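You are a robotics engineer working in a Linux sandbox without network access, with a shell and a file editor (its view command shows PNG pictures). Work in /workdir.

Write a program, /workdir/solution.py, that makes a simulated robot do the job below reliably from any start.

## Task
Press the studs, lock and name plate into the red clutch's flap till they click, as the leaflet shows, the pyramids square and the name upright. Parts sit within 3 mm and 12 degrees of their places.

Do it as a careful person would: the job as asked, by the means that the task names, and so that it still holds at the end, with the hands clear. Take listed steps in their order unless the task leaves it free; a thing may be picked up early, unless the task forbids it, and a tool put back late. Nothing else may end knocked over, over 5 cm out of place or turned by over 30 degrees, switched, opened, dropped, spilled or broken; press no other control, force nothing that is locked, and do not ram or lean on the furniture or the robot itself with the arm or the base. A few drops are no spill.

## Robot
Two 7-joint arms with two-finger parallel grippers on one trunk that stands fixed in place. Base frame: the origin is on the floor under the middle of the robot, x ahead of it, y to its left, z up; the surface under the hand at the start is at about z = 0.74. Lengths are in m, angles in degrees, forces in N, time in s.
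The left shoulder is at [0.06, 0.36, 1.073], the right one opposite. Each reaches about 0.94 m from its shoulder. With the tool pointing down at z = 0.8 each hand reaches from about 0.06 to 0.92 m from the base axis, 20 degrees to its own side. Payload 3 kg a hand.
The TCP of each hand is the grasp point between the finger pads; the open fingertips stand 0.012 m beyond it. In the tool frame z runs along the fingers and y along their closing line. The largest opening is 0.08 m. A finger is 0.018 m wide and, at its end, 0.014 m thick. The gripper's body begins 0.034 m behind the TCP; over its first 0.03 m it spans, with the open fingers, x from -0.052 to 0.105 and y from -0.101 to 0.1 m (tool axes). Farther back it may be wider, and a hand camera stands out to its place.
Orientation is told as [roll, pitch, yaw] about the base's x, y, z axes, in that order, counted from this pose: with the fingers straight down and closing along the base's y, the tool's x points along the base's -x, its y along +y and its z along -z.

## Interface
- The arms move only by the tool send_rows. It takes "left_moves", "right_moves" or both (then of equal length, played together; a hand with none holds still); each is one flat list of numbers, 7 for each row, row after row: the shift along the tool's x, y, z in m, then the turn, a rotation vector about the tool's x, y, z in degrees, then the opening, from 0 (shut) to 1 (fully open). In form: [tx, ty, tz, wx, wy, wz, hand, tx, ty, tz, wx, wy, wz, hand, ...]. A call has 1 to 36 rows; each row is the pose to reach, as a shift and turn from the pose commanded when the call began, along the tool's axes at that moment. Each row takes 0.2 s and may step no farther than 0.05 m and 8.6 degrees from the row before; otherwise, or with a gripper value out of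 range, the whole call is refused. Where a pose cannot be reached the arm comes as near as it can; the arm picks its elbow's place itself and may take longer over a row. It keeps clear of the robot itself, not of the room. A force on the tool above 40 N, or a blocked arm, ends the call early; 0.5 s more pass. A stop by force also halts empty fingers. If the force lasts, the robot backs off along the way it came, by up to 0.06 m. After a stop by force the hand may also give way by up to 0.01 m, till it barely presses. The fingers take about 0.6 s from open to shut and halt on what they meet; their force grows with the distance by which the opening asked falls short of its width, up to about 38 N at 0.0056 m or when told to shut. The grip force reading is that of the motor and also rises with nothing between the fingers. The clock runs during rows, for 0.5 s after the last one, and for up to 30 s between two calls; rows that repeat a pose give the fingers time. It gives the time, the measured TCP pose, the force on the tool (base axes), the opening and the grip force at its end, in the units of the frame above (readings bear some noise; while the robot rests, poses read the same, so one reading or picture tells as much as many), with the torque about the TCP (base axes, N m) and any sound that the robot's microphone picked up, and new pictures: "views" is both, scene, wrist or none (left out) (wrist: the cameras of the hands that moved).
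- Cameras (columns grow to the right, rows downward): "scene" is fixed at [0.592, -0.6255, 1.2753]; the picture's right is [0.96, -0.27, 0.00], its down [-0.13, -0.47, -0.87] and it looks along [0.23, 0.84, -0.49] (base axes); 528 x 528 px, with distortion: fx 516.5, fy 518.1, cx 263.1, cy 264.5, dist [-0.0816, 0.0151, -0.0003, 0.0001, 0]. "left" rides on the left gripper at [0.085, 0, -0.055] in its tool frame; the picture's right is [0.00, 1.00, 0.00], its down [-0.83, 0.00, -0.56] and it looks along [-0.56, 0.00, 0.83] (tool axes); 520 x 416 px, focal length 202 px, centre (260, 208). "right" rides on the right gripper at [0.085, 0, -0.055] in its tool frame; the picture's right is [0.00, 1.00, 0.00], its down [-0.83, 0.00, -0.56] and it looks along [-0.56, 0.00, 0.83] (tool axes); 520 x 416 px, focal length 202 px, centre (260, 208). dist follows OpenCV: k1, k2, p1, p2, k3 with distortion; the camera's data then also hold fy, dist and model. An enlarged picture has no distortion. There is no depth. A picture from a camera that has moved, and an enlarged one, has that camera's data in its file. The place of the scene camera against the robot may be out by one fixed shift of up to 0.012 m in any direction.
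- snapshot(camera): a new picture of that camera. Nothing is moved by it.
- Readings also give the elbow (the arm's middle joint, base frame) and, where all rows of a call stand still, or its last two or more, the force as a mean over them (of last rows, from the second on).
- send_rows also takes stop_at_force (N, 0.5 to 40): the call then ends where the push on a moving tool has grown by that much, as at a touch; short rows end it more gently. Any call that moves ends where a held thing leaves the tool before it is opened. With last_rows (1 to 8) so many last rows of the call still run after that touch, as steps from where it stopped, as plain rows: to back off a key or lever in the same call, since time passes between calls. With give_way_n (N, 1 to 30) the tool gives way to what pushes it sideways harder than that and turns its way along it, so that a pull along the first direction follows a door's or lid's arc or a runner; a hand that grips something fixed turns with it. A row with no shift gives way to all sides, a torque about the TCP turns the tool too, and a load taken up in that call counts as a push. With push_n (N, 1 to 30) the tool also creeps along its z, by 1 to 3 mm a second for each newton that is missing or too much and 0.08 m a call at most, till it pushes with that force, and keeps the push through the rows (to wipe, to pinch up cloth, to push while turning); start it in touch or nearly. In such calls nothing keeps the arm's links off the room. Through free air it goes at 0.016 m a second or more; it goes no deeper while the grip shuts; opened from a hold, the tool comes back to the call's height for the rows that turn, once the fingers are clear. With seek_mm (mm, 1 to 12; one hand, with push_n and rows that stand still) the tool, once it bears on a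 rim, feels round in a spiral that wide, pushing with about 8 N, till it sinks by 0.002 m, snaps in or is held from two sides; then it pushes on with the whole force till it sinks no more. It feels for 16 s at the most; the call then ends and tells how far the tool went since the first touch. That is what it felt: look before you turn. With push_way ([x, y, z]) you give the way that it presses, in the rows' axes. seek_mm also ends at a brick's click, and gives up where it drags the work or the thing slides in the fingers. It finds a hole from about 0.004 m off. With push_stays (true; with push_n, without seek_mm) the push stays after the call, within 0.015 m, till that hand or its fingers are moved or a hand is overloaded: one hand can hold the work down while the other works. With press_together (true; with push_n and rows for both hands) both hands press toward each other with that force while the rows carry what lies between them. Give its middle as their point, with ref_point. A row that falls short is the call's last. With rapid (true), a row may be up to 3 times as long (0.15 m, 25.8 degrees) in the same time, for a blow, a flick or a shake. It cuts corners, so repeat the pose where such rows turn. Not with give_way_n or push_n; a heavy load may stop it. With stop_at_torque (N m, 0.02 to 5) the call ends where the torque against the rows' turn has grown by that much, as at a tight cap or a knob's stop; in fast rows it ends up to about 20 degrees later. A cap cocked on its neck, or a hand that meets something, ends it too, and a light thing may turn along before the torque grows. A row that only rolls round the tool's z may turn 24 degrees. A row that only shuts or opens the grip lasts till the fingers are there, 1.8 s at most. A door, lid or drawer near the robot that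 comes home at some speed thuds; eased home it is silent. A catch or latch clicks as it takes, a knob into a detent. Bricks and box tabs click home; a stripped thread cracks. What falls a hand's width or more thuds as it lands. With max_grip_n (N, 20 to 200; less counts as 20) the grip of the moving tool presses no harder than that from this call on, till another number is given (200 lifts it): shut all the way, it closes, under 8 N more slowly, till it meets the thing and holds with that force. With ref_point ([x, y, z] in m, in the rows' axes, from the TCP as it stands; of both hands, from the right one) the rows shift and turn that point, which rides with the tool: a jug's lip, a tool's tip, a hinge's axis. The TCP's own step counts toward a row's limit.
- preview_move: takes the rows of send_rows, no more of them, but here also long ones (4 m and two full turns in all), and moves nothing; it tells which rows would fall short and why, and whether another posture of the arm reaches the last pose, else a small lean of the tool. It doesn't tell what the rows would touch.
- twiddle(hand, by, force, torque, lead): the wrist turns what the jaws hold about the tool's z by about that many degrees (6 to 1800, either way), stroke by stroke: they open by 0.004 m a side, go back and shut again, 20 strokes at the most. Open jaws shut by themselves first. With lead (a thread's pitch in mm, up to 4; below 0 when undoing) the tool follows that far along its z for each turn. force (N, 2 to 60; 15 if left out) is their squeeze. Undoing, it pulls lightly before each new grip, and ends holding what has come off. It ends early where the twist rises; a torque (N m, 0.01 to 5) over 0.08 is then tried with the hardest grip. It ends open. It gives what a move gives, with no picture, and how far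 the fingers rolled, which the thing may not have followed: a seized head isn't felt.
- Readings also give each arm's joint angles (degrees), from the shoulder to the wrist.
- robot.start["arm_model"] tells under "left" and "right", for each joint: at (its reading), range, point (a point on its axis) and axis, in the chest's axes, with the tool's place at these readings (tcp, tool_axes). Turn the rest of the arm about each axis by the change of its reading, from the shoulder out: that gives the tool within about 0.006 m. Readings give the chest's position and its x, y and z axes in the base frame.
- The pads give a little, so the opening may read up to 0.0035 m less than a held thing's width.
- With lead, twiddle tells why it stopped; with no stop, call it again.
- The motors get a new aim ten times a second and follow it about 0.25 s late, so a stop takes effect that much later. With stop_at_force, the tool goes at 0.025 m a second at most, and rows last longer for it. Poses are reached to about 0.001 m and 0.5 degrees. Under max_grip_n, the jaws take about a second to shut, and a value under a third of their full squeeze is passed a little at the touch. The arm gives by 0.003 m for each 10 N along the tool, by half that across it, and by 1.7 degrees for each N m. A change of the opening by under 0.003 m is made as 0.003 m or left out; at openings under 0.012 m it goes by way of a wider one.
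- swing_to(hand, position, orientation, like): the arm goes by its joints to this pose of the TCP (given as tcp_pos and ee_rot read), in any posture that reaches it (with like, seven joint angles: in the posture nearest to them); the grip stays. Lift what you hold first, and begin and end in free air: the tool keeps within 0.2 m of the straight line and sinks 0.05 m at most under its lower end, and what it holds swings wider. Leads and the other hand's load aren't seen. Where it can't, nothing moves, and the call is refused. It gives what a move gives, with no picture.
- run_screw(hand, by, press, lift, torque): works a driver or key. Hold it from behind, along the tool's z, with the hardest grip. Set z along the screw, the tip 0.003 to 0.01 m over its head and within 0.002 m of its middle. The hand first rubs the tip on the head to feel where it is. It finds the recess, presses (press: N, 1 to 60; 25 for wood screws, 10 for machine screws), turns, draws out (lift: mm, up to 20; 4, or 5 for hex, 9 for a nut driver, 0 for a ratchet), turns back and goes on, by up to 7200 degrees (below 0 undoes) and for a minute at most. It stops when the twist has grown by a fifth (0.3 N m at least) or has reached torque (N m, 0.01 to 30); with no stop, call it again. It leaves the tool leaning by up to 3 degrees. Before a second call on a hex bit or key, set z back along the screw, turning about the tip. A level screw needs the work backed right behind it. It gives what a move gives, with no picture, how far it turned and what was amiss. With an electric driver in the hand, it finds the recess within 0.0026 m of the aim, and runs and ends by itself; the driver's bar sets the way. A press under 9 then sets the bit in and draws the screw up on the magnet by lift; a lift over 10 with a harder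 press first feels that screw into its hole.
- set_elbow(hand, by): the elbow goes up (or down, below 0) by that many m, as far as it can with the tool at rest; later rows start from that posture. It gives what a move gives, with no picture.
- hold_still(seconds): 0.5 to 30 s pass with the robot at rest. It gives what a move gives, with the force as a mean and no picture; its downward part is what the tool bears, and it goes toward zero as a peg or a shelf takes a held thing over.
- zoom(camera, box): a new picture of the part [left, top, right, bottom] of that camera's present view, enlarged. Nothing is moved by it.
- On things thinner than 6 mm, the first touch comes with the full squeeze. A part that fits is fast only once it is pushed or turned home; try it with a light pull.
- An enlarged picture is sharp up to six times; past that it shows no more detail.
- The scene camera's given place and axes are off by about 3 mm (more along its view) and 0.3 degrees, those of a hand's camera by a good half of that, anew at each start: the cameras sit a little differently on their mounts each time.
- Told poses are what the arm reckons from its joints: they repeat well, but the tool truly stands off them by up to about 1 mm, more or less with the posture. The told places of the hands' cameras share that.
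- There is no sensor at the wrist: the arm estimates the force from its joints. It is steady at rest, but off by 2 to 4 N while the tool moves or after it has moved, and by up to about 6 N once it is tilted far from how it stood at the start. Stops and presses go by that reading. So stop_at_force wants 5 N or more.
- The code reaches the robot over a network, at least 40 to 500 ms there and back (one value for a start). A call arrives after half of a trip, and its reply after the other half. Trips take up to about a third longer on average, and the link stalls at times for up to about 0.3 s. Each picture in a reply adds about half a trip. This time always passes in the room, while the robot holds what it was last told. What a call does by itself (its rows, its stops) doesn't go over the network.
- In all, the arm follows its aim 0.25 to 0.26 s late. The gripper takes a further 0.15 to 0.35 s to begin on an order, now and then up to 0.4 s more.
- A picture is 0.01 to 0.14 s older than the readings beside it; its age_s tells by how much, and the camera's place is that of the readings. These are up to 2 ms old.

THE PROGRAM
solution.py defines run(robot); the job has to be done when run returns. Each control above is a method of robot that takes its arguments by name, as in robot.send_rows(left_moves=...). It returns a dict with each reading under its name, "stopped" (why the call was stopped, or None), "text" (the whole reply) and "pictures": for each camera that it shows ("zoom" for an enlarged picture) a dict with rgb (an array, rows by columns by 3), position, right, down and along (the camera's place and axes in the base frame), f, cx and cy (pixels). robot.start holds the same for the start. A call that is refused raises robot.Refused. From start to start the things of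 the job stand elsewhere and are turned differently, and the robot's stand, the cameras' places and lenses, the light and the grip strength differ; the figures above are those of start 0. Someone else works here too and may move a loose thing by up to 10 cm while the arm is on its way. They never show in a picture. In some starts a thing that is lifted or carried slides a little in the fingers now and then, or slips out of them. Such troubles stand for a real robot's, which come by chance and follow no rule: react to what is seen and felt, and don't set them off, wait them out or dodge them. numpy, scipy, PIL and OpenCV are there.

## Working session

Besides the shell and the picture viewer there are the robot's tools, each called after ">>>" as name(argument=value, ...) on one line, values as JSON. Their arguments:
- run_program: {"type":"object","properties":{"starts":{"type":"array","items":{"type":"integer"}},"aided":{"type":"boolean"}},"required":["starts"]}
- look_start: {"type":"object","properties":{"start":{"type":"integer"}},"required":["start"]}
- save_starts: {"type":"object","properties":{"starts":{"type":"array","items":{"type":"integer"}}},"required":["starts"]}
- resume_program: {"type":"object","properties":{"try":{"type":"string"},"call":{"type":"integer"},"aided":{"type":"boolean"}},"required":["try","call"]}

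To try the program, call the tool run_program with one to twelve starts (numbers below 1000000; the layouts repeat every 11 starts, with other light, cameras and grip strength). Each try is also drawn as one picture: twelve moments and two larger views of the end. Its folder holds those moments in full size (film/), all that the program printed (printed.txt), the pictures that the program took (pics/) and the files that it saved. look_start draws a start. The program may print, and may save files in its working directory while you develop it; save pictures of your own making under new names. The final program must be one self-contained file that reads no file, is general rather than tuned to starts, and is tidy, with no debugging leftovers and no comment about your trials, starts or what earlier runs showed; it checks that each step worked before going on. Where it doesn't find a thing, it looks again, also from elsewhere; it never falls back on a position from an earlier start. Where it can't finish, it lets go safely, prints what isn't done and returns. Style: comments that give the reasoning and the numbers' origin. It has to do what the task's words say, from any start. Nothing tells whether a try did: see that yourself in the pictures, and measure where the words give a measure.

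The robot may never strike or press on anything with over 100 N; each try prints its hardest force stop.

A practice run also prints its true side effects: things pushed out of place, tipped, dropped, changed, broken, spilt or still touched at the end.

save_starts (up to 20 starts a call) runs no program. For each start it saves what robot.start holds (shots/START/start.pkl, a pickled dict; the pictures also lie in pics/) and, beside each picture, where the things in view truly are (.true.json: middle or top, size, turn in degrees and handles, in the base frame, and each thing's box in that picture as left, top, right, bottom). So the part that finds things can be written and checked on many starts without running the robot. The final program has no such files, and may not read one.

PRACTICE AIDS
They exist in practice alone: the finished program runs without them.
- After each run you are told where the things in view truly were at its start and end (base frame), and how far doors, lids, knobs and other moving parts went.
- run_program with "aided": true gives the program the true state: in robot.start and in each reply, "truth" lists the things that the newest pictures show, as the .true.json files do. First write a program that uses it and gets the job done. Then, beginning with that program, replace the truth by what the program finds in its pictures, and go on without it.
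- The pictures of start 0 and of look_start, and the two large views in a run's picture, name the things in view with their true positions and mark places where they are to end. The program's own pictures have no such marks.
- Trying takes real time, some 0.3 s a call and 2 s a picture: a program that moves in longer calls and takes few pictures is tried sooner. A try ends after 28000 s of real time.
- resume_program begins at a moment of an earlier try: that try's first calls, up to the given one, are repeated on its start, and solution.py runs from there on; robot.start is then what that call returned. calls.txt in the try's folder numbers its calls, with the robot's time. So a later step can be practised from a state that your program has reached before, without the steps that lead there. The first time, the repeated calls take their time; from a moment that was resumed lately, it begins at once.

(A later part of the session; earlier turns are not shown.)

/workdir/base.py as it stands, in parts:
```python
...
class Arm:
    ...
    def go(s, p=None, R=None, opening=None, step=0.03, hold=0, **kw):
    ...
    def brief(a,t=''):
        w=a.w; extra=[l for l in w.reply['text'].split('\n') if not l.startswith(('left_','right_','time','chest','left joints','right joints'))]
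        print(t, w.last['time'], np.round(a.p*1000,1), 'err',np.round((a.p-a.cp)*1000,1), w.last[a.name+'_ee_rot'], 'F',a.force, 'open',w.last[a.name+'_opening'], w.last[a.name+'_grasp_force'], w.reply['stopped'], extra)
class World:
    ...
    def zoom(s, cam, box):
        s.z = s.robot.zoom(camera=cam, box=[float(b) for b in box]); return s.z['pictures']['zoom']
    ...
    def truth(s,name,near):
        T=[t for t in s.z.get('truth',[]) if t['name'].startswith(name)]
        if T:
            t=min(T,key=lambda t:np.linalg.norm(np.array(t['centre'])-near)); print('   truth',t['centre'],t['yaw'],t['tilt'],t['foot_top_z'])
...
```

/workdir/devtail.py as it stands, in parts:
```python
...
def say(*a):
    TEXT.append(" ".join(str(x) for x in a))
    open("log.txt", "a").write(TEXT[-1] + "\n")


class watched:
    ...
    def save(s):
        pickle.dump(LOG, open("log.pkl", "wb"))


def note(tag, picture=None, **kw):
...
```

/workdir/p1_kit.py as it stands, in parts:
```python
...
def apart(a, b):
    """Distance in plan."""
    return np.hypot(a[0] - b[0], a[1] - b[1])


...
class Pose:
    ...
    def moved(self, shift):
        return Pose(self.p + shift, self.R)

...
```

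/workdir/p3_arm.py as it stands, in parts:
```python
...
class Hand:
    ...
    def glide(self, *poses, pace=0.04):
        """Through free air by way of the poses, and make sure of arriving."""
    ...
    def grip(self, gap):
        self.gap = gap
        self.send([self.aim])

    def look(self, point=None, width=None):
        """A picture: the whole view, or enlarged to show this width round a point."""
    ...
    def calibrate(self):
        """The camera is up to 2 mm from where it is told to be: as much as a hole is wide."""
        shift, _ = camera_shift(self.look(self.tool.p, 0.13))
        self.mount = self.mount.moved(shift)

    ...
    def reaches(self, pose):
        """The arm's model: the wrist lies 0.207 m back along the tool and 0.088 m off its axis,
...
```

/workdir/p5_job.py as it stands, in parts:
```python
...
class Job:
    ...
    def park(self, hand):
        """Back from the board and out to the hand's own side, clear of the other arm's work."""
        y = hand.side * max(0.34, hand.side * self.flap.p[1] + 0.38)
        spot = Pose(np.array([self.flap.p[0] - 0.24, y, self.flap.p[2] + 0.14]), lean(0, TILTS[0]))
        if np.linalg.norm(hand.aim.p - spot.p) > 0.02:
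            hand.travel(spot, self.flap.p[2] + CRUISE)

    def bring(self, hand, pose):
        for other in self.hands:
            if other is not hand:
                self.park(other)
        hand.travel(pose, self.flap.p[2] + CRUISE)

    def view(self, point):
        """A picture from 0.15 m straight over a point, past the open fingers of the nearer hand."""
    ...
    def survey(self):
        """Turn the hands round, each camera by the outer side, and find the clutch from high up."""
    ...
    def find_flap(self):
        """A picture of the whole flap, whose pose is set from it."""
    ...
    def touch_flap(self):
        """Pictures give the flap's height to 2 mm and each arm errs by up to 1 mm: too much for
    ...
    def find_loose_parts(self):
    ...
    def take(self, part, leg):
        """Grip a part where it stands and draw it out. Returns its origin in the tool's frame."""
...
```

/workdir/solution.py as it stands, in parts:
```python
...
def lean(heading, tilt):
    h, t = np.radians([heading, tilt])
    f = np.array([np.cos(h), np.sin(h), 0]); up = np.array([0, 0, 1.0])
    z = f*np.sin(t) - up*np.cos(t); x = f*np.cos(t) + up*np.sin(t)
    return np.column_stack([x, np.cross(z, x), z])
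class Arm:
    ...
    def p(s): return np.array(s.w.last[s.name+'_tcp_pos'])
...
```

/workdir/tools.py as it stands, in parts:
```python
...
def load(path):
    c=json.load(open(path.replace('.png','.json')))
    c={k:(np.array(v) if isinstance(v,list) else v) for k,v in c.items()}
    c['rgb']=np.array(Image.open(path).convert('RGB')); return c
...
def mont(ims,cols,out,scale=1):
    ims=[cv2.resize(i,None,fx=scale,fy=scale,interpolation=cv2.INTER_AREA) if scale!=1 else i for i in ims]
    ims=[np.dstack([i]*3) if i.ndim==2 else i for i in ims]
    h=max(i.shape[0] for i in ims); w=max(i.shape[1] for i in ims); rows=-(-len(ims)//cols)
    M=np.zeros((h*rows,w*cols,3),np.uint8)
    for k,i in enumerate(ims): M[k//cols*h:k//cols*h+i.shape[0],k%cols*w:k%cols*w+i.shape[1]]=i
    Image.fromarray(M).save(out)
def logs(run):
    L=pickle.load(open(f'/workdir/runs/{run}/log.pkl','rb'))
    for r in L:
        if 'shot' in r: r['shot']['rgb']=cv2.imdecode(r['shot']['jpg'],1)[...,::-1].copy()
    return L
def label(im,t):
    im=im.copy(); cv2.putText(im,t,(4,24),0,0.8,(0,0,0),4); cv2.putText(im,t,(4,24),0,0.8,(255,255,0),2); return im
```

>>> resume_program(try="runs/011_start0", call=41, aided=true)

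```text
start 0: the program ran to its end; ended at 116 s after 19 calls; force stops 0; side effects: none; picture: runs/012_start0/film.png
truly, at the start (base frame, m): pyramid stud middle [0.771, 0.426, 0.767], turned -90.0 degrees; pyramid stud middle [0.771, 0.38, 0.767], turned -90.0 degrees; pyramid stud middle [0.771, 0.334, 0.767], turned -90.0 degrees; pyramid stud middle [0.771, 0.288, 0.767], turned -90.0 degrees; dome stud middle [0.771, -0.044, 0.767], turned -90.0 degrees; dome stud middle [0.771, -0.09, 0.767], turned -90.0 degrees; dome stud middle [0.771, -0.136, 0.767], turned -90.0 degrees; dome stud middle [0.771, -0.182, 0.767], turned -90.0 degrees; cone stud middle [0.851, 0.393, 0.768], turned -90.0 degrees; cone stud middle [0.851, 0.347, 0.768], turned -90.0 degrees; cone stud middle [0.851, 0.301, 0.768], turned -90.0 degrees; turn lock middle [0.851, -0.067, 0.77], turned -90.0 degrees; name plate middle [0.851, -0.153, 0.764], turned -90.0 degrees; box clutch middle [0.786, 0.122, 0.771], turned -90.0 degrees; clutch board middle [0.826, 0.122, 0.752], turned -90.0 degrees
truly, at the end (base frame, m): pyramid stud middle [0.771, 0.426, 0.767], turned -90.0 degrees; pyramid stud middle [0.771, 0.38, 0.767], turned -90.0 degrees; pyramid stud middle [0.771, 0.334, 0.767], turned -90.0 degrees; pyramid stud middle [0.771, 0.288, 0.767], turned -90.0 degrees; dome stud middle [0.771, -0.044, 0.767], turned -90.0 degrees; dome stud middle [0.771, -0.09, 0.767], turned -90.0 degrees; dome stud middle [0.771, -0.136, 0.767], turned -90.0 degrees; dome stud middle [0.771, -0.182, 0.767], turned -90.0 degrees; cone stud middle [0.851, 0.393, 0.768], turned -90.0 degrees; cone stud middle [0.818, 0.34, 0.759], turned 15.0 degrees; cone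 stud middle [0.794, 0.059, 0.794], turned -101.0 degrees; turn lock middle [0.851, -0.067, 0.77], turned -90.0 degrees; name plate middle [0.851, -0.153, 0.764], turned -90.0 degrees; box clutch middle [0.786, 0.122, 0.771], turned -90.0 degrees; clutch board middle [0.826, 0.122, 0.752], turned -90.0 degrees; studded clutch leaflet middle [1.098, 0.022, 0.873], turned -92.0 degrees
/workdir/runs/012_start0 True ['stopped', 'text', 'time', 'left_tcp_pos', 'left_ee_rot', 'left_contact_force', 'left_mean force', 'left_torque', 'left_opening', 'left_grasp_force', 'left_joint angles', 'left_elbow', 'right_tcp_pos', 'right_ee_rot', 'right_contact_force', 'right_mean force', 'right_torque', 'right_opening', 'right_grasp_force', 'right_joint angles', 'right_elbow', "left joints allow a turn about the tool's z of", 'chest position', 'chest axes', 'truth', 'pictures', 'arm_model']
gripped 91.1 [853.2 346.8 780.8] err [0. 0. 0.] [-0.1, 19.8, -179.9] F [ 0.  -1.1  1.9] open 0.0124 38.3 None []
   truth [0.851, 0.348, 0.768] -90.0 2 [0.759, 0.778]
up 93.3 [853.2 346.8 784.5] err [ 0.   0.  -0.3] [-0.1, 19.8, -179.9] F [-0.8  0.2  0.3] open 0.0124 38.2 None []
   truth [0.851, 0.347, 0.772] -90.0 2 [0.762, 0.782]
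up 95.8 [853.2 346.7 788.9] err [ 0.  -0.1  0.1] [-0.1, 19.8, -179.9] F [-0.3  0.2 -0.3] open 0.0124 37.9 None []
   truth [0.851, 0.347, 0.776] -90.0 2 [0.767, 0.786]
up 97.8 [853.2 346.8 792.7] err [ 0.   0.  -0.1] [-0.1, 19.8, -179.9] F [-1.   0.1 -1. ] open 0.0124 38.2 None []
   truth [0.851, 0.347, 0.78] -90.0 2 [0.77, 0.79]
wait 102.6 [853.2 346.7 792.8] err [ 0.  -0.1 -0. ] [-0.1, 19.8, -179.9] F [-1.1  0.2 -1. ] open 0.0124 37.6 None []
   truth [0.851, 0.347, 0.78] -90.0 2 [0.77, 0.79]
up 104.6 [853.5 347.1 803.5] err [ 0.3  0.3 -0.3] [-0.1, 19.8, -179.9] F [ 0.2 -0.9  0.1] open 0.0124 38.4 None []
   truth [0.851, 0.348, 0.791] -90.0 2 [0.781, 0.801]
up 106.8 [853.2 346.5 814.9] err [ 0.  -0.3  0.1] [-0.1, 19.8, -179.9] F [-0.5  0.9 -0.9] open 0.0124 38.4 None []
   truth [0.851, 0.347, 0.802] -90.0 2 [0.793, 0.812]
up 108.8 [853.3 346.5 825.7] err [ 0.1 -0.3 -0.1] [-0.1, 19.8, -179.9] F [ 0.3 -0.8 -1.5] open 0.0124 38.0 None []
   truth [0.851, 0.347, 0.813] -90.0 2 [0.803, 0.823]
up 111.0 [853.5 347.  836.4] err [0. 0. 0.] [-0.1, 19.8, -179.9] F [-0.4 -0.3 -1.1] open 0.0 28.0 stopped in row 2 (left hand): the held thing left the tool; the commanded pose is now the measured one ['stopped in row 2 (left hand): the held thing left the tool; the commanded pose is now the measured one']
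   truth [0.851, 0.393, 0.768] -90.0 0 [0.758, 0.777]
across 114.7 [803.7 147.9 835.6] err [ 0.2  0.9 -0.8] [-0.1, 19.8, -179.9] F [0.1 0.7 1.3] open 0.0 28.3 None []
   truth [0.794, 0.059, 0.794] -101.0 0 [0.785, 0.804]
```

```bash
cd /workdir
cat base.py > solution.py; cat >> solution.py <<'E'

def run(robot):
    w=World(robot); L=w.left; L.open=0.0; w.reply=robot.start
    def see(t):
        L.brief(t); print(w.last['left_joint angles'],w.last['left_torque']); w.zoom('left',[205,235,315,323]); w.truth('cone',L.p); w.truth('box',L.p)
    see('pressed')
    L.go(opening=0.0175); see('open')
    L.go(L.cp+[0,0,0.012],step=0.006); see('up')
E
python3 - <<'E'
from tools import *
import glob
for d in sorted(glob.glob('runs/011_start*')):
    L=logs(d[5:]); o={}
    for r in L:
        if r['tag']=='gripped': o.setdefault(r['kind'][:4],[]).append(round(r['opening']*1000,1))
    print(d,{k:(min(v),max(v)) for k,v in o.items()})
E
```

```text
runs/011_start0 {'cone': (12.2, 12.4)}
runs/011_start1 {'cone': (12.3, 12.6), 'name': (50.7, 50.7), 'turn': (40.6, 40.6), 'dome': (13.2, 13.4), 'pyra': (12.9, 12.9)}
runs/011_start10 {'cone': (12.4, 12.4), 'name': (50.8, 50.8), 'turn': (40.7, 40.7), 'dome': (13.2, 13.3), 'pyra': (12.8, 12.8)}
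runs/011_start11 {'cone': (12.2, 12.7), 'name': (50.7, 50.7), 'turn': (40.8, 40.8), 'dome': (13.5, 13.5), 'pyra': (13.0, 13.0)}
runs/011_start12 {'cone': (11.9, 12.3), 'name': (50.6, 50.6), 'turn': (40.7, 40.7), 'dome': (13.0, 13.2), 'pyra': (12.8, 12.8)}
runs/011_start14 {'cone': (12.2, 12.5), 'name': (51.0, 51.0), 'turn': (40.9, 40.9), 'dome': (13.3, 13.6), 'pyra': (12.8, 12.8)}
runs/011_start4 {'cone': (12.0, 12.3), 'name': (50.8, 50.8), 'turn': (40.7, 40.7), 'dome': (13.2, 13.4), 'pyra': (12.7, 12.7)}
runs/011_start5 {'cone': (12.0, 12.0), 'name': (50.6, 50.6), 'turn': (40.7, 40.7), 'dome': (12.8, 13.2), 'pyra': (12.6, 12.6)}
runs/011_start6 {'cone': (12.2, 12.4), 'name': (50.6, 50.6), 'turn': (40.7, 40.7), 'dome': (13.3, 13.3), 'pyra': (12.9, 12.9)}
runs/011_start7 {'cone': (12.3, 12.3), 'name': (50.8, 50.8), 'turn': (40.8, 40.8), 'dome': (13.3, 13.4), 'pyra': (12.7, 12.9)}
runs/011_start8 {'cone': (12.2, 12.2), 'name': (51.0, 51.0), 'turn': (40.8, 40.8), 'dome': (13.3, 13.6), 'pyra': (12.9, 12.9)}
runs/011_start9 {'cone': (12.0, 12.2), 'name': (50.6, 50.6), 'turn': (40.7, 40.7), 'dome': (13.1, 13.3), 'pyra': (12.6, 12.6)}
```

>>> resume_program(try="runs/011_start12", call=66, aided=true)

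```text
start 12: the program ran to its end; ended at 150 s after 5 calls; force stops 0; side effects: none; picture: runs/013_start12/film.png
truly, at the start (base frame, m): pyramid stud middle [0.771, 0.426, 0.767], turned -90.0 degrees; pyramid stud middle [0.771, 0.38, 0.767], turned -90.0 degrees; pyramid stud middle [0.771, 0.334, 0.767], turned -90.0 degrees; pyramid stud middle [0.771, 0.288, 0.767], turned -90.0 degrees; dome stud middle [0.771, -0.044, 0.767], turned -90.0 degrees; dome stud middle [0.771, -0.09, 0.767], turned -90.0 degrees; dome stud middle [0.771, -0.136, 0.767], turned -90.0 degrees; dome stud middle [0.771, -0.182, 0.767], turned -90.0 degrees; cone stud middle [0.851, 0.393, 0.768], turned -90.0 degrees; cone stud middle [0.851, 0.347, 0.768], turned -90.0 degrees; cone stud middle [0.851, 0.301, 0.768], turned -90.0 degrees; turn lock middle [0.851, -0.067, 0.77], turned -90.0 degrees; name plate middle [0.851, -0.153, 0.764], turned -90.0 degrees
truly, at the end (base frame, m): pyramid stud middle [0.771, 0.426, 0.767], turned -90.0 degrees; pyramid stud middle [0.771, 0.38, 0.767], turned -90.0 degrees; pyramid stud middle [0.771, 0.334, 0.767], turned -90.0 degrees; pyramid stud middle [0.771, 0.288, 0.767], turned -90.0 degrees; dome stud middle [0.771, -0.044, 0.767], turned -90.0 degrees; dome stud middle [0.771, -0.09, 0.767], turned -90.0 degrees; dome stud middle [0.771, -0.136, 0.767], turned -90.0 degrees; dome stud middle [0.771, -0.182, 0.767], turned -90.0 degrees; cone stud middle [0.794, 0.185, 0.794], turned -105.0 degrees; cone stud middle [0.794, 0.122, 0.794], turned -110.0 degrees; turn lock middle [0.851, -0.067, 0.77], turned -90.0 degrees; box clutch middle [0.786, 0.121, 0.771], turned -90.0 degrees; clutch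 board middle [0.826, 0.122, 0.752], turned -90.0 degrees; studded clutch leaflet middle [1.114, 0.135, 0.873], turned -93.0 degrees; parcel scale switch middle [0.75, -0.604, 0.945], turned to -7.0 degrees (shut -7.0, open 7.0)
truly, parts that move: parcel scale switch turns from -7 (shut) to 7 (open) degrees: -7 at the start, -7 to -7 on the way, -7 at the end
pressed 144.2 [797.3 184.6 805.6] err [0. 0. 0.] [0.0, 20.4, 164.9] F [ 0.6 -0.9  2.2] open 0.0123 42.3 stopped in row 8 (left hand): the force on the tool changed by as much as was asked; the commanded pose now lies on the row's line, as far along as the tool got ['heard: snap', "stopped in row 8 (left hand): the force on the tool changed by as much as was asked; the commanded pose now lies on the row's line, as far along as the tool got"]
[-11.1, 55.5, 27.9, 87.5, -44.6, 26.1, -155.5] [-0.05, 0.21, 0.03]
   truth [0.794, 0.185, 0.794] -105.0 0 [0.785, 0.804]
   truth [0.786, 0.122, 0.771] -90.0 0 [0.752, 0.79]
open 146.6 [797.1 184.4 805.1] err [-0.2 -0.2 -0.5] [0.2, 19.9, 164.9] F [ 1.1 -0.2  3.4] open 0.0174 0.1 None []
[-11.3, 55.7, 28.3, 87.2, -44.1, 26.7, -156.0] [0.06, 0.26, 0.06]
   truth [0.794, 0.185, 0.794] -105.0 0 [0.785, 0.804]
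   truth [0.786, 0.121, 0.771] -90.0 0 [0.752, 0.79]
up 149.0 [797.9 184.4 816.6] err [ 0.6 -0.2 -1. ] [0.3, 19.9, 164.9] F [ 1.9 -2.2 -1. ] open 0.0174 0.0 None []
[-11.9, 54.6, 29.1, 87.7, -43.6, 27.6, -156.5] [0.08, 0.22, -0.02]
   truth [0.794, 0.185, 0.794] -105.0 0 [0.785, 0.804]
   truth [0.786, 0.121, 0.771] -90.0 0 [0.752, 0.79]
```

```bash
cd /workdir; cat > exp7.py <<'E'


def run(robot):
    robot = watched(robot); job = Job(robot)
    job.survey(); job.find_flap(); job.touch_flap(); job.find_loose_parts()
    rng = np.random.default_rng(int(abs(job.flap.p[0])*1e7) % 1000)
    for part in sorted(job.parts, key=lambda p: apart(p.pose.p, job.flap.p)):
        hand = job.hands[0 if part.pose.p[1] > job.flap.p[1] else 1]
        try:
            job.take(part, Leg(hand, 20, 0, 0, None, 0))
            hand.glide(Pose(np.r_[hand.aim.p[:2], job.flap.p[2] + CRUISE], hand.aim.R))
            goal = job.flap([rng.uniform(-.03, .01), hand.side * rng.uniform(0, .06), CRUISE])
            f = rng.choice([0.02, 0.1, 0.3, 0.6, 1.0])
            hand.glide(Pose(hand.aim.p + f * (goal - hand.aim.p), hand.aim.R))
            at = hand.tool.p
            hand.grip(hand.opening + 0.012)
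            pic = hand.look()
            note("drop", pic, kind=part.kind, at=at * 1000)
        except Trouble as t:
            say(t); hand.aim = hand.tool; hand.grip(0.07); hand.glide(hand.aim.moved(0.05 * UP))
    for y in (0.3, 0.17, 0, -0.17, -0.3):
        for x in (-0.03, 0.03):
            note("view", job.view(job.flap([x, y, -0.03 if y else 0])))
    for hand in job.hands:
        job.park(hand)
    robot.save()
E
cat p[1-9]_*.py devtail.py exp7.py > solution.py
```

```text
(no output)
```

>>> run_program(starts=[2,4,6,9], aided=true)

```text
start 2: the program ran to its end; ended at 251 s after 183 calls; force stops 0; side effects: none; picture: runs/014_start2/film.png
truly, at the start (base frame, m): pyramid stud middle [0.771, 0.326, 0.767], turned -90.0 degrees; pyramid stud middle [0.771, 0.28, 0.767], turned -90.0 degrees; pyramid stud middle [0.771, 0.234, 0.767], turned -90.0 degrees; pyramid stud middle [0.771, 0.188, 0.767], turned -90.0 degrees; dome stud middle [0.771, -0.144, 0.767], turned -90.0 degrees; dome stud middle [0.771, -0.19, 0.767], turned -90.0 degrees; dome stud middle [0.771, -0.236, 0.767], turned -90.0 degrees; dome stud middle [0.771, -0.282, 0.767], turned -90.0 degrees; cone stud middle [0.851, 0.293, 0.768], turned -90.0 degrees; cone stud middle [0.851, 0.247, 0.768], turned -90.0 degrees; cone stud middle [0.851, 0.201, 0.768], turned -90.0 degrees; turn lock middle [0.851, -0.167, 0.77], turned -90.0 degrees; name plate middle [0.851, -0.253, 0.764], turned -90.0 degrees
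truly, at the end (base frame, m): pyramid stud middle [0.77, 0.251, 0.773], turned -90.0 degrees; pyramid stud middle [0.768, 0.21, 0.773], turned -90.0 degrees; pyramid stud middle [0.764, 0.033, 0.797], turned -95.0 degrees; pyramid stud middle [0.779, 0.095, 0.798], turned 103.0 degrees; dome stud middle [0.769, -0.064, 0.799], turned -90.0 degrees; dome stud middle [0.772, -0.157, 0.773], turned 83.0 degrees; dome stud middle [0.763, -0.025, 0.795], turned -92.0 degrees; cone stud middle [0.797, 0.092, 0.797], turned 144.0 degrees; cone stud middle [0.786, 0.036, 0.797], turned 112.0 degrees; cone stud middle [0.818, 0.116, 0.8], turned -90.0 degrees; turn lock middle [0.828, -0.128, 0.763], turned -90.0 degrees; name plate middle [0.813, -0.02, 0.798], turned -80.0 degrees

start 4: the program ran to its end; ended at 239 s after 182 calls; force stops 0; side effects: none; picture: runs/014_start4/film.png
truly, at the start (base frame, m): pyramid stud middle [0.771, 0.276, 0.767], turned -90.0 degrees; pyramid stud middle [0.771, 0.23, 0.767], turned -90.0 degrees; pyramid stud middle [0.771, 0.184, 0.767], turned -90.0 degrees; pyramid stud middle [0.771, 0.138, 0.767], turned -90.0 degrees; dome stud middle [0.771, -0.194, 0.767], turned -90.0 degrees; dome stud middle [0.771, -0.24, 0.767], turned -90.0 degrees; dome stud middle [0.771, -0.286, 0.767], turned -90.0 degrees; dome stud middle [0.771, -0.332, 0.767], turned -90.0 degrees; cone stud middle [0.851, 0.243, 0.768], turned -90.0 degrees; cone stud middle [0.851, 0.197, 0.768], turned -90.0 degrees; cone stud middle [0.851, 0.151, 0.768], turned -90.0 degrees; turn lock middle [0.851, -0.217, 0.77], turned -90.0 degrees; name plate middle [0.851, -0.303, 0.764], turned -90.0 degrees; box clutch middle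 [0.786, -0.028, 0.771], turned -90.0 degrees; clutch board middle [0.826, -0.028, 0.752], turned -90.0 degrees
truly, at the end (base frame, m): pyramid stud middle [0.769, 0.195, 0.773], turned -90.0 degrees; pyramid stud middle [0.772, 0.226, 0.773], turned -90.0 degrees; pyramid stud middle [0.839, 0.137, 0.759], turned -90.0 degrees; pyramid stud middle [0.776, 0.06, 0.799], turned -90.0 degrees; dome stud middle [0.809, -0.216, 0.761], turned -91.0 degrees; cone stud middle [0.803, 0.222, 0.759], turned -74.0 degrees; cone stud middle [0.789, 0.15, 0.759], turned 101.0 degrees; name plate middle [0.85, -0.298, 0.769], turned -90.0 degrees
truly, parts that move: parcel scale switch turns from -7 (shut) to 7 (open) degrees: -7 at the start, -7 to -7 on the way, -7 at the end

start 6: the program ran to its end; ended at 316 s after 183 calls; force stops 0; side effects: none; picture: runs/014_start6/film.png
truly, at the start (base frame, m): pyramid stud middle [0.771, 0.426, 0.767], turned -90.0 degrees; pyramid stud middle [0.771, 0.38, 0.767], turned -90.0 degrees; pyramid stud middle [0.771, 0.334, 0.767], turned -90.0 degrees; pyramid stud middle [0.771, 0.288, 0.767], turned -90.0 degrees; dome stud middle [0.771, -0.044, 0.767], turned -90.0 degrees; dome stud middle [0.771, -0.09, 0.767], turned -90.0 degrees; dome stud middle [0.771, -0.136, 0.767], turned -90.0 degrees; dome stud middle [0.771, -0.182, 0.767], turned -90.0 degrees; cone stud middle [0.851, 0.393, 0.768], turned -90.0 degrees; cone stud middle [0.851, 0.347, 0.768], turned -90.0 degrees; cone stud middle [0.851, 0.301, 0.768], turned -90.0 degrees; turn lock middle [0.851, -0.067, 0.77], turned -90.0 degrees; name plate middle [0.851, -0.153, 0.764], turned -90.0 degrees
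truly, at the end (base frame, m): pyramid stud middle [0.795, 0.174, 0.797], turned -79.0 degrees; pyramid stud middle [0.765, 0.233, 0.759], turned -85.0 degrees; pyramid stud middle [0.791, 0.189, 0.797], turned -94.0 degrees; pyramid stud middle [0.771, 0.265, 0.759], turned -90.0 degrees; dome stud middle [0.751, -0.097, 0.76], turned 80.0 degrees; dome stud middle [0.771, -0.136, 0.767], turned -90.0 degrees; dome stud middle [0.771, -0.182, 0.767], turned -37.0 degrees; cone stud middle [0.822, 0.26, 0.762], turned -90.0 degrees; cone stud middle [0.83, 0.297, 0.759], turned 71.0 degrees; cone stud middle [0.791, 0.24, 0.759], turned 91.0 degrees; turn lock middle [0.85, -0.064, 0.775], turned -90.0 degrees; name plate middle [0.783, 0.102, 0.796], turned -90.0 degrees
truly, parts that move: parcel scale switch turns from -7 (shut) to 7 (open) degrees: -7 at the start, -7 to -7 on the way, -7 at the end

start 9: the program ran to its end; ended at 248 s after 185 calls; force stops 0; side effects: none; picture: runs/014_start9/film.png
truly, at the start (base frame, m): pyramid stud middle [0.771, 0.326, 0.767], turned -90.0 degrees; pyramid stud middle [0.771, 0.28, 0.767], turned -90.0 degrees; pyramid stud middle [0.771, 0.234, 0.767], turned -90.0 degrees; pyramid stud middle [0.771, 0.188, 0.767], turned -90.0 degrees; dome stud middle [0.771, -0.144, 0.767], turned -90.0 degrees; dome stud middle [0.771, -0.19, 0.767], turned -90.0 degrees; dome stud middle [0.771, -0.236, 0.767], turned -90.0 degrees; dome stud middle [0.771, -0.282, 0.767], turned -90.0 degrees; cone stud middle [0.851, 0.293, 0.768], turned -90.0 degrees; cone stud middle [0.851, 0.247, 0.768], turned -90.0 degrees; cone stud middle [0.851, 0.201, 0.768], turned -90.0 degrees; turn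 lock middle [0.851, -0.167, 0.77], turned -90.0 degrees; name plate middle [0.851, -0.253, 0.764], turned -90.0 degrees; box clutch middle [0.786, 0.022, 0.771], turned -90.0 degrees
truly, at the end (base frame, m): pyramid stud middle [0.788, 0.171, 0.761], turned -91.0 degrees; pyramid stud middle [0.774, 0.261, 0.773], turned -90.0 degrees; pyramid stud middle [0.774, 0.215, 0.773], turned -90.0 degrees; pyramid stud middle [0.788, 0.068, 0.798], turned 90.0 degrees; dome stud middle [0.754, -0.088, 0.761], turned -118.0 degrees; dome stud middle [0.769, -0.091, 0.761], turned 33.0 degrees; dome stud middle [0.771, -0.231, 0.773], turned -90.0 degrees; dome stud middle [0.771, -0.254, 0.773], turned -90.0 degrees; cone stud middle [0.836, 0.216, 0.762], turned -90.0 degrees; cone stud middle [0.825, 0.18, 0.759], turned 68.0 degrees; cone stud middle [0.87, 0.206, 0.759], turned -93.0 degrees; turn lock middle [0.789, -0.003, 0.801], turned -90.0 degrees; name plate middle [0.825, -0.181, 0.757], turned -90.0 degrees
```

```bash
cd /workdir; python3 - <<'E'
from tools import *
ims=[]
for s in (2,4,6,9):
    L=logs(f'014_start{s}'); T={}
    for r in L:
        if r['tag']=='view':
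            for t in r['truth']:
                if 'stud' in t['name'] or t['name'] in('turn lock','name plate'): T[(t['name'][:4],*t['centre'])]=t['tilt']
    print(s,sorted((k[0],v,round(k[3]*1000)) for k,v in T.items()))
    print([ (r['kind'][:4],r['at'][:2].round().tolist()) for r in L if r['tag']=='drop'])
    V=[r for r in L if r['tag']=='view']
    ims+=[V[3]['shot']['rgb'],V[4]['shot']['rgb'],V[6]['shot']['rgb']]
mont(ims,3,'v/a.png',0.85)
E
grep -v -E "take|gripped|view|drop" runs/014_start*/log.txt | cut -c1-200 | grep -v -E "rails|flap|heights"
```

```text
2 [('cone', 0, 800), ('cone', 90, 797), ('cone', 124, 797), ('dome', 0, 795), ('dome', 0, 799), ('dome', 90, 748), ('dome', 162, 773), ('name', 90, 798), ('pyra', 0, 773), ('pyra', 0, 773), ('pyra', 43, 797), ('pyra', 137, 798), ('stud', 0, 873), ('turn', 0, 763)]
[('pyra', [778.0, 75.0]), ('dome', [771.0, -64.0]), ('cone', [821.0, 116.0]), ('turn', [830.0, -128.0]), ('dome', [774.0, -186.0]), ('pyra', [765.0, 25.0]), ('cone', [780.0, 66.0]), ('pyra', [771.0, 211.0]), ('dome', [767.0, -22.0]), ('cone', [800.0, 68.0]), ('name', [780.0, -18.0]), ('dome', [776.0, -194.0]), ('pyra', [772.0, 252.0])]
4 [('cone', 124, 759), ('cone', 124, 759), ('cone', 124, 797), ('dome', 0, 773), ('dome', 0, 799), ('dome', 0, 799), ('dome', 180, 761), ('name', 0, 769), ('pyra', 0, 773), ('pyra', 0, 773), ('pyra', 0, 799), ('pyra', 136, 759), ('stud', 0, 873), ('turn', 180, 763)]
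[('dome', [774.0, -192.0]), ('pyra', [778.0, 60.0]), ('cone', [778.0, -23.0]), ('turn', [801.0, -126.0]), ('dome', [795.0, -42.0]), ('pyra', [783.0, 137.0]), ('cone', [848.0, 176.0]), ('dome', [781.0, -217.0]), ('pyra', [774.0, 226.0]), ('cone', [846.0, 219.0]), ('name', [853.0, -299.0]), ('dome', [785.0, -84.0]), ('pyra', [771.0, 195.0])]
6 [('cone', 0, 762), ('cone', 90, 759), ('cone', 124, 759), ('dome', 0, 767), ('dome', 0, 767), ('dome', 90, 760), ('dome', 90, 760), ('name', 0, 796), ('pyra', 43, 759), ('pyra', 43, 797), ('pyra', 43, 797), ('pyra', 44, 759), ('stud', 0, 873), ('turn', 0, 775)]
[('pyra', [772.0, 273.0]), ('cone', [803.0, 214.0]), ('turn', [853.0, -64.0]), ('pyra', [795.0, 179.0]), ('dome', [774.0, -86.0]), ('cone', [830.0, 280.0]), ('pyra', [774.0, 234.0]), ('cone', [824.0, 260.0]), ('pyra', [794.0, 175.0])]
9 [('cone', 0, 762), ('cone', 124, 759), ('cone', 124, 759), ('dome', 0, 773), ('dome', 0, 773), ('dome', 136, 761), ('dome', 161, 761), ('name', 0, 757), ('pyra', 0, 761), ('pyra', 0, 773), ('pyra', 0, 773), ('pyra', 137, 798), ('stud', 0, 873), ('turn', 27, 801)]
[('pyra', [790.0, 50.0]), ('dome', [776.0, -95.0]), ('cone', [853.0, 200.0]), ('turn', [785.0, -3.0]), ('pyra', [776.0, 214.0]), ('dome', [791.0, 15.0]), ('cone', [830.0, 197.0]), ('dome', [775.0, -231.0]), ('pyra', [776.0, 261.0]), ('cone', [839.0, 217.0]), ('name', [827.0, -181.0]), ('dome', [775.0, -254.0]), ('pyra', [790.0, 171.0])]
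runs/014_start6/log.txt:   [42] 82.9 ['stopped in row 3 (right hand): the held thing left the tool; the commanded pose is now the measured one']
runs/014_start6/log.txt:the right hand was stopped: stopped in row 3 (right hand): the held thing left the tool; the commanded pose is now the measured one
runs/014_start6/log.txt:the fingers met something on the way to the dome stud
runs/014_start6/log.txt:   [135] 240.5 ['right hand out of reach, approached as far as the arm can: row 8 (row 8: the arm is stretched; short by 0.024 m and 0.0 degrees)']
runs/014_start6/log.txt:   [136] 241.5 ['right hand out of reach, approached as far as the arm can: row 1 (row 1: the arm is stretched; short by 0.02 m and 0.0 degrees)']
runs/014_start6/log.txt:   [137] 242.7 ['right hand out of reach, approached as far as the arm can: row 1 (row 1: the arm is stretched; short by 0.018 m and 0.0 degrees)']
runs/014_start6/log.txt:the right hand does not get to [0.8 0.1 0.8]
runs/014_start6/log.txt:   [158] 279.5 ['stopped in row 3 (right hand): the held thing left the tool; the commanded pose is now the measured one']
runs/014_start6/log.txt:the right hand was stopped: stopped in row 3 (right hand): the held thing left the tool; the commanded pose is now the measured one
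```

View /workdir/v/a.png

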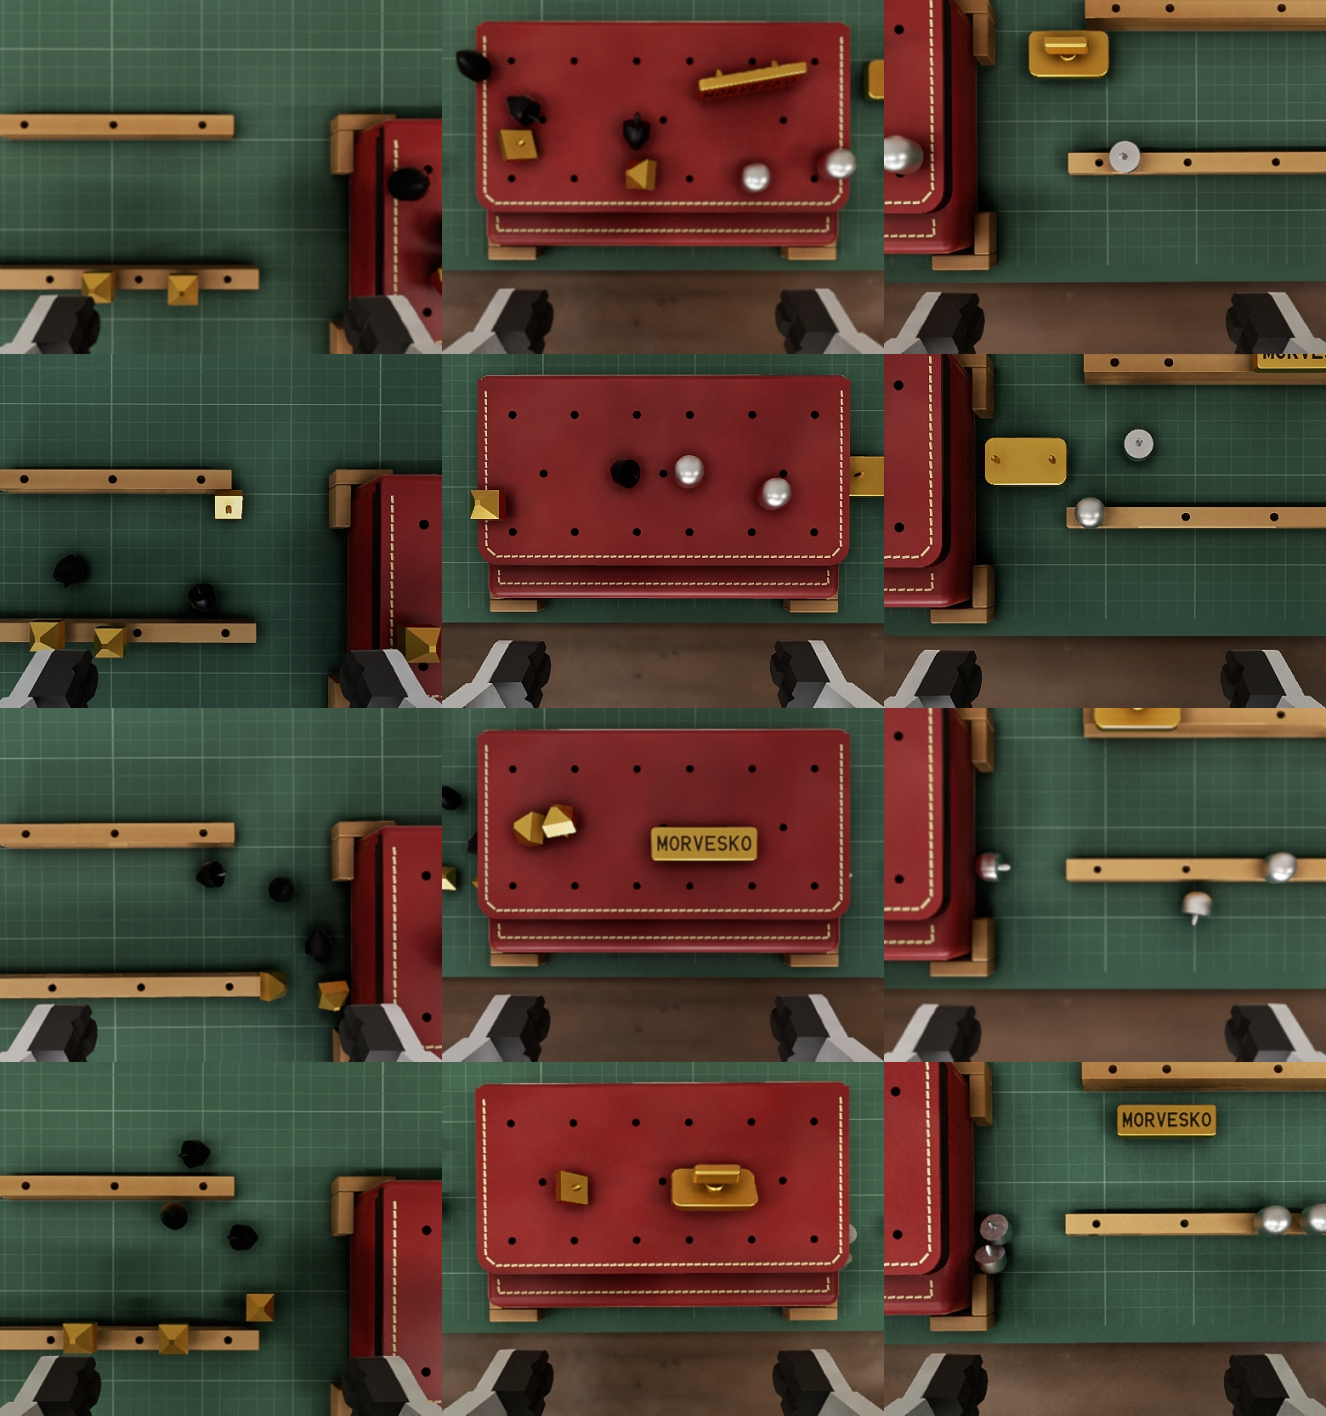

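```bash
cd /workdir; grep -n -E "heights|dome" runs/014_start6/log.txt | cut -c1-220; python3 - <<'E'
from tools import *
L=[r for r in logs('014_start6') if 'shot' in r and r.get('kind')=='dome stud']
mont([label(r['shot']['rgb'],f"{r['call']} {r['tag']}") for r in L],5,'v/a.png',0.5)
for r in L: print(r['call'],r['tag'],r['opening'],r['tool'][0])
E
```

```text
2:[16] 35.9 heights seen=791.45 felt=[791.  790.8]
8:[36] 73.3 take kind=dome stud part=[771.2 -44.4 764.4]/0.0 was=[770.9 -45.  764.4]/0.0 filled=0.62 TRUE-part=[-0.2  0.4 -0.4] yaw -90.0 tilt 0
9:[39] 77.7 gripped kind=dome stud part=[771.2 -44.4 764.4]/0.0 held=[-8.   0.  13.6] TRUE-part=[-0.2  1.4 -0.4] yaw -90.0 tilt 0
21:[80] 149.2 take kind=dome stud part=[771.1 -90.2 764.4]/0.0 was=[770.8 -90.6 764.4]/0.0 filled=0.63 TRUE-part=[-0.1  0.2 -0.4] yaw -90.0 tilt 0
22:[83] 153.8 gripped kind=dome stud part=[771.1 -90.2 764.4]/0.0 held=[-7.5  0.  14.4] TRUE-part=[-0.1  1.2  0.6] yaw -90.0 tilt 1
23:[88] 160.2 drop kind=dome stud at=[773.9 -85.5 836.4]
30:[112] 198.9 take kind=dome stud part=[ 771.  -136.   764.4]/0.0 was=[ 771.  -135.1  764.4]/0.0 filled=0.62 TRUE-part=[ 0.   0.  -0.4] yaw -90.0 tilt 0
31:the fingers met something on the way to the dome stud
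44:[153] 271.4 take kind=dome stud part=[ 771.  -182.1  764.4]/0.0 was=[ 770.9 -181.9  764.4]/0.0 filled=0.61 TRUE-part=[-0.   0.1 -0.4] yaw -90.0 tilt 0
45:[156] 275.8 gripped kind=dome stud part=[ 771.  -182.1  764.4]/0.0 held=[-7.5 -0.  13.9] TRUE-part=[-0.   0.1 -0.4] yaw -90.0 tilt 0
36 take 0.023 [ 0.773      -0.0451      0.80819618]
39 gripped 0.0136 [ 0.7741     -0.044       0.77999618]
80 take 0.023 [ 0.7728     -0.0908      0.80869618]
83 gripped 0.0136 [ 0.7732     -0.0896      0.78049618]
88 drop 0.0255 [ 0.7739     -0.0856      0.83649618]
112 take 0.0225 [ 0.7734     -0.1348      0.80929618]
153 take 0.0225 [ 0.7726     -0.1826      0.80849618]
156 gripped 0.0133 [ 0.7733     -0.1825      0.78009618]
```

View /workdir/v/a.png

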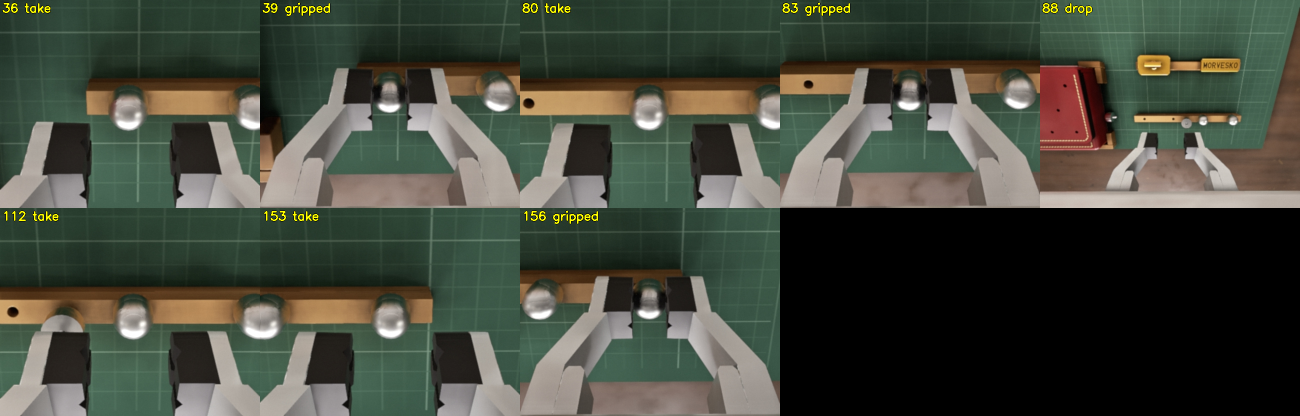

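```bash
cd /workdir
cat > exp8.py <<'E'


def run(robot):
    import glob
    robot = watched(robot); job = Job(robot)
    best = None
    for d in glob.glob('/workdir/runs/014_start*'):
        last = float(open(d + '/calls.txt').read().split('\n')[-2].split()[1])
        if best is None or abs(last - robot.start['time']) < best[0]: best = (abs(last - robot.start['time']), d)
    L = pickle.load(open(best[1] + '/log.pkl', 'rb'))
    job.flap = Pose(*[r for r in L if r['tag'] == 'flap'][0]['flap']); job.flap.p[2] = 0.7908
    T = {}
    for r in L:
        if r['tag'] == 'view':
            for t in r['truth']:
                if t['name'] in [k.name for k in STEPS]: T[tuple(t['centre'])] = t
    for hand in job.hands:
        hand.grip(FULL); hand.calibrate()
    for t in sorted(T.values(), key=lambda t: t['centre'][1]):
        p = np.array(t['centre']); hand = min(job.hands, key=lambda h: apart(h.shoulder, p))
        for k, (dx, dy) in enumerate([(0.0, 0), (0.01, 0.115), (-0.115, 0), (0.01, -0.115)]):
            s = (0.93 - p[2]) / 0.17
            spot = np.array([p[0] - 0.04 + dx * s, p[1] + dy * s, 0.837])
            pose = Pose(spot, lean(0, 34))
            while not hand.reaches(pose) and pose.p[0] > 0.5: pose = pose.moved([-0.01, 0, 0])
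            job.bring(hand, pose)
            note("lying", hand.look(p, 0.075), kind=t['name'], centre=p, tilt=t['tilt'], yaw=t['yaw'], k=k, flap=job.flap)
    robot.save()
E
cat p[1-9]_*.py devtail.py exp8.py > solution.py; for s in 2 4 6 9; do tail -1 runs/014_start$s/calls.txt; done
```

```text
183 250.6 s send_rows
182 238.8 s send_rows
183 315.5 s send_rows
185 248.0 s send_rows
```

>>> resume_program(try="runs/014_start2", call=183, aided=true)

```text
start 2: the program crashed; ended at 251 s after 0 calls; force stops 0; side effects: none; picture: runs/015_start2/film.png
truly, at the start (base frame, m): pyramid stud middle [0.771, 0.326, 0.767], turned -90.0 degrees; pyramid stud middle [0.771, 0.28, 0.767], turned -90.0 degrees; pyramid stud middle [0.771, 0.234, 0.767], turned -90.0 degrees; pyramid stud middle [0.771, 0.188, 0.767], turned -90.0 degrees; dome stud middle [0.771, -0.144, 0.767], turned -90.0 degrees; dome stud middle [0.771, -0.19, 0.767], turned -90.0 degrees; dome stud middle [0.771, -0.236, 0.767], turned -90.0 degrees; dome stud middle [0.771, -0.282, 0.767], turned -90.0 degrees; cone stud middle [0.851, 0.293, 0.768], turned -90.0 degrees; cone stud middle [0.851, 0.247, 0.768], turned -90.0 degrees; cone stud middle [0.851, 0.201, 0.768], turned -90.0 degrees; turn lock middle [0.851, -0.167, 0.77], turned -90.0 degrees; name plate middle [0.851, -0.253, 0.764], turned -90.0 degrees
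truly, at the end (base frame, m): pyramid stud middle [0.77, 0.251, 0.773], turned -90.0 degrees; pyramid stud middle [0.768, 0.21, 0.773], turned -90.0 degrees; pyramid stud middle [0.764, 0.033, 0.797], turned -95.0 degrees; pyramid stud middle [0.779, 0.095, 0.798], turned 103.0 degrees; dome stud middle [0.769, -0.064, 0.799], turned -90.0 degrees; dome stud middle [0.772, -0.157, 0.773], turned 83.0 degrees; dome stud middle [0.763, -0.025, 0.795], turned -92.0 degrees; cone stud middle [0.797, 0.092, 0.797], turned 144.0 degrees; cone stud middle [0.786, 0.036, 0.797], turned 112.0 degrees; cone stud middle [0.818, 0.116, 0.8], turned -90.0 degrees; turn lock middle [0.828, -0.128, 0.763], turned -90.0 degrees; name plate middle [0.813, -0.02, 0.798], turned -80.0 degrees
Traceback (most recent call last):
  File "solution.py", line 919, in run
    robot = watched(robot); job = Job(robot)
                                  ~~~^^^^^^^
  File "solution.py", line 636, in __init__
    self.hands = [Hand(robot, "left"), Hand(robot, "right")]
                  ~~~~^^^^^^^^^^^^^^^
  File "solution.py", line 430, in __init__
    self.lens = robot.start["pictures"][name]
                ~~~~~~~~~~~~~~~~~~~~~~~^^^^^^
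KeyError: 'left'
```

>>> resume_program(try="runs/014_start6", call=183, aided=true)

```text
start 6: the program crashed; ended at 316 s after 0 calls; force stops 0; side effects: none; picture: runs/016_start6/film.png
truly, at the start (base frame, m): pyramid stud middle [0.771, 0.426, 0.767], turned -90.0 degrees; pyramid stud middle [0.771, 0.38, 0.767], turned -90.0 degrees; pyramid stud middle [0.771, 0.334, 0.767], turned -90.0 degrees; pyramid stud middle [0.771, 0.288, 0.767], turned -90.0 degrees; dome stud middle [0.771, -0.044, 0.767], turned -90.0 degrees; dome stud middle [0.771, -0.09, 0.767], turned -90.0 degrees; dome stud middle [0.771, -0.136, 0.767], turned -90.0 degrees; dome stud middle [0.771, -0.182, 0.767], turned -90.0 degrees; cone stud middle [0.851, 0.393, 0.768], turned -90.0 degrees; cone stud middle [0.851, 0.347, 0.768], turned -90.0 degrees; cone stud middle [0.851, 0.301, 0.768], turned -90.0 degrees; turn lock middle [0.851, -0.067, 0.77], turned -90.0 degrees; name plate middle [0.851, -0.153, 0.764], turned -90.0 degrees
truly, at the end (base frame, m): pyramid stud middle [0.795, 0.174, 0.797], turned -79.0 degrees; pyramid stud middle [0.791, 0.189, 0.797], turned -94.0 degrees; pyramid stud middle [0.771, 0.265, 0.759], turned -90.0 degrees; dome stud middle [0.773, 0.011, 0.76], turned 19.0 degrees; dome stud middle [0.751, -0.097, 0.76], turned 80.0 degrees; dome stud middle [0.771, -0.136, 0.767], turned -90.0 degrees; dome stud middle [0.771, -0.182, 0.767], turned -37.0 degrees; turn lock middle [0.85, -0.064, 0.775], turned -90.0 degrees; name plate middle [0.783, 0.102, 0.796], turned -90.0 degrees
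truly, parts that move: parcel scale switch turns from -7 (shut) to 7 (open) degrees: -7 at the start, -7 to -7 on the way, -7 at the end
Traceback (most recent call last):
  File "solution.py", line 919, in run
    robot = watched(robot); job = Job(robot)
                                  ~~~^^^^^^^
  File "solution.py", line 636, in __init__
    self.hands = [Hand(robot, "left"), Hand(robot, "right")]
                  ~~~~^^^^^^^^^^^^^^^
  File "solution.py", line 430, in __init__
    self.lens = robot.start["pictures"][name]
                ~~~~~~~~~~~~~~~~~~~~~~~^^^^^^
KeyError: 'left'
```

```bash
cd /workdir; python3 - <<'E'
s=open('exp8.py').read()
s=s.replace("    robot = watched(robot); job = Job(robot)\n","    robot.start['pictures'] = {n: robot.snapshot(camera=n)['pictures'][n] for n in ('left', 'right')}\n    robot = watched(robot); job = Job(robot)\n")
open('exp8.py','w').write(s)
E
cat p[1-9]_*.py devtail.py exp8.py > solution.py
```

```text
(no output)
```

>>> resume_program(try="runs/014_start2", call=183, aided=true)

```text
start 2: the program ran to its end; ended at 359 s after 113 calls; force stops 0; side effects: none; picture: runs/017_start2/film.png
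truly, at the start (base frame, m): pyramid stud middle [0.771, 0.326, 0.767], turned -90.0 degrees; pyramid stud middle [0.771, 0.28, 0.767], turned -90.0 degrees; pyramid stud middle [0.771, 0.234, 0.767], turned -90.0 degrees; pyramid stud middle [0.771, 0.188, 0.767], turned -90.0 degrees; dome stud middle [0.771, -0.144, 0.767], turned -90.0 degrees; dome stud middle [0.771, -0.19, 0.767], turned -90.0 degrees; dome stud middle [0.771, -0.236, 0.767], turned -90.0 degrees; dome stud middle [0.771, -0.282, 0.767], turned -90.0 degrees; cone stud middle [0.851, 0.293, 0.768], turned -90.0 degrees; cone stud middle [0.851, 0.247, 0.768], turned -90.0 degrees; cone stud middle [0.851, 0.201, 0.768], turned -90.0 degrees; turn lock middle [0.851, -0.167, 0.77], turned -90.0 degrees; name plate middle [0.851, -0.253, 0.764], turned -90.0 degrees
truly, at the end (base frame, m): pyramid stud middle [0.77, 0.251, 0.773], turned -90.0 degrees; pyramid stud middle [0.768, 0.21, 0.773], turned -90.0 degrees; pyramid stud middle [0.764, 0.033, 0.797], turned -95.0 degrees; pyramid stud middle [0.779, 0.095, 0.798], turned 103.0 degrees; dome stud middle [0.769, -0.064, 0.799], turned -90.0 degrees; dome stud middle [0.772, -0.157, 0.773], turned 83.0 degrees; dome stud middle [0.763, -0.025, 0.795], turned -92.0 degrees; cone stud middle [0.797, 0.092, 0.797], turned 144.0 degrees; cone stud middle [0.786, 0.036, 0.797], turned 112.0 degrees; cone stud middle [0.818, 0.116, 0.8], turned -90.0 degrees; turn lock middle [0.828, -0.128, 0.763], turned -90.0 degrees; name plate middle [0.813, -0.02, 0.798], turned -80.0 degrees; box clutch middle [0.786, 0.022, 0.771], turned -90.0 degrees; clutch board middle [0.826, 0.022, 0.752], turned -90.0 degrees; studded clutch leaflet middle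 [1.106, 0.012, 0.873], turned -90.0 degrees
```

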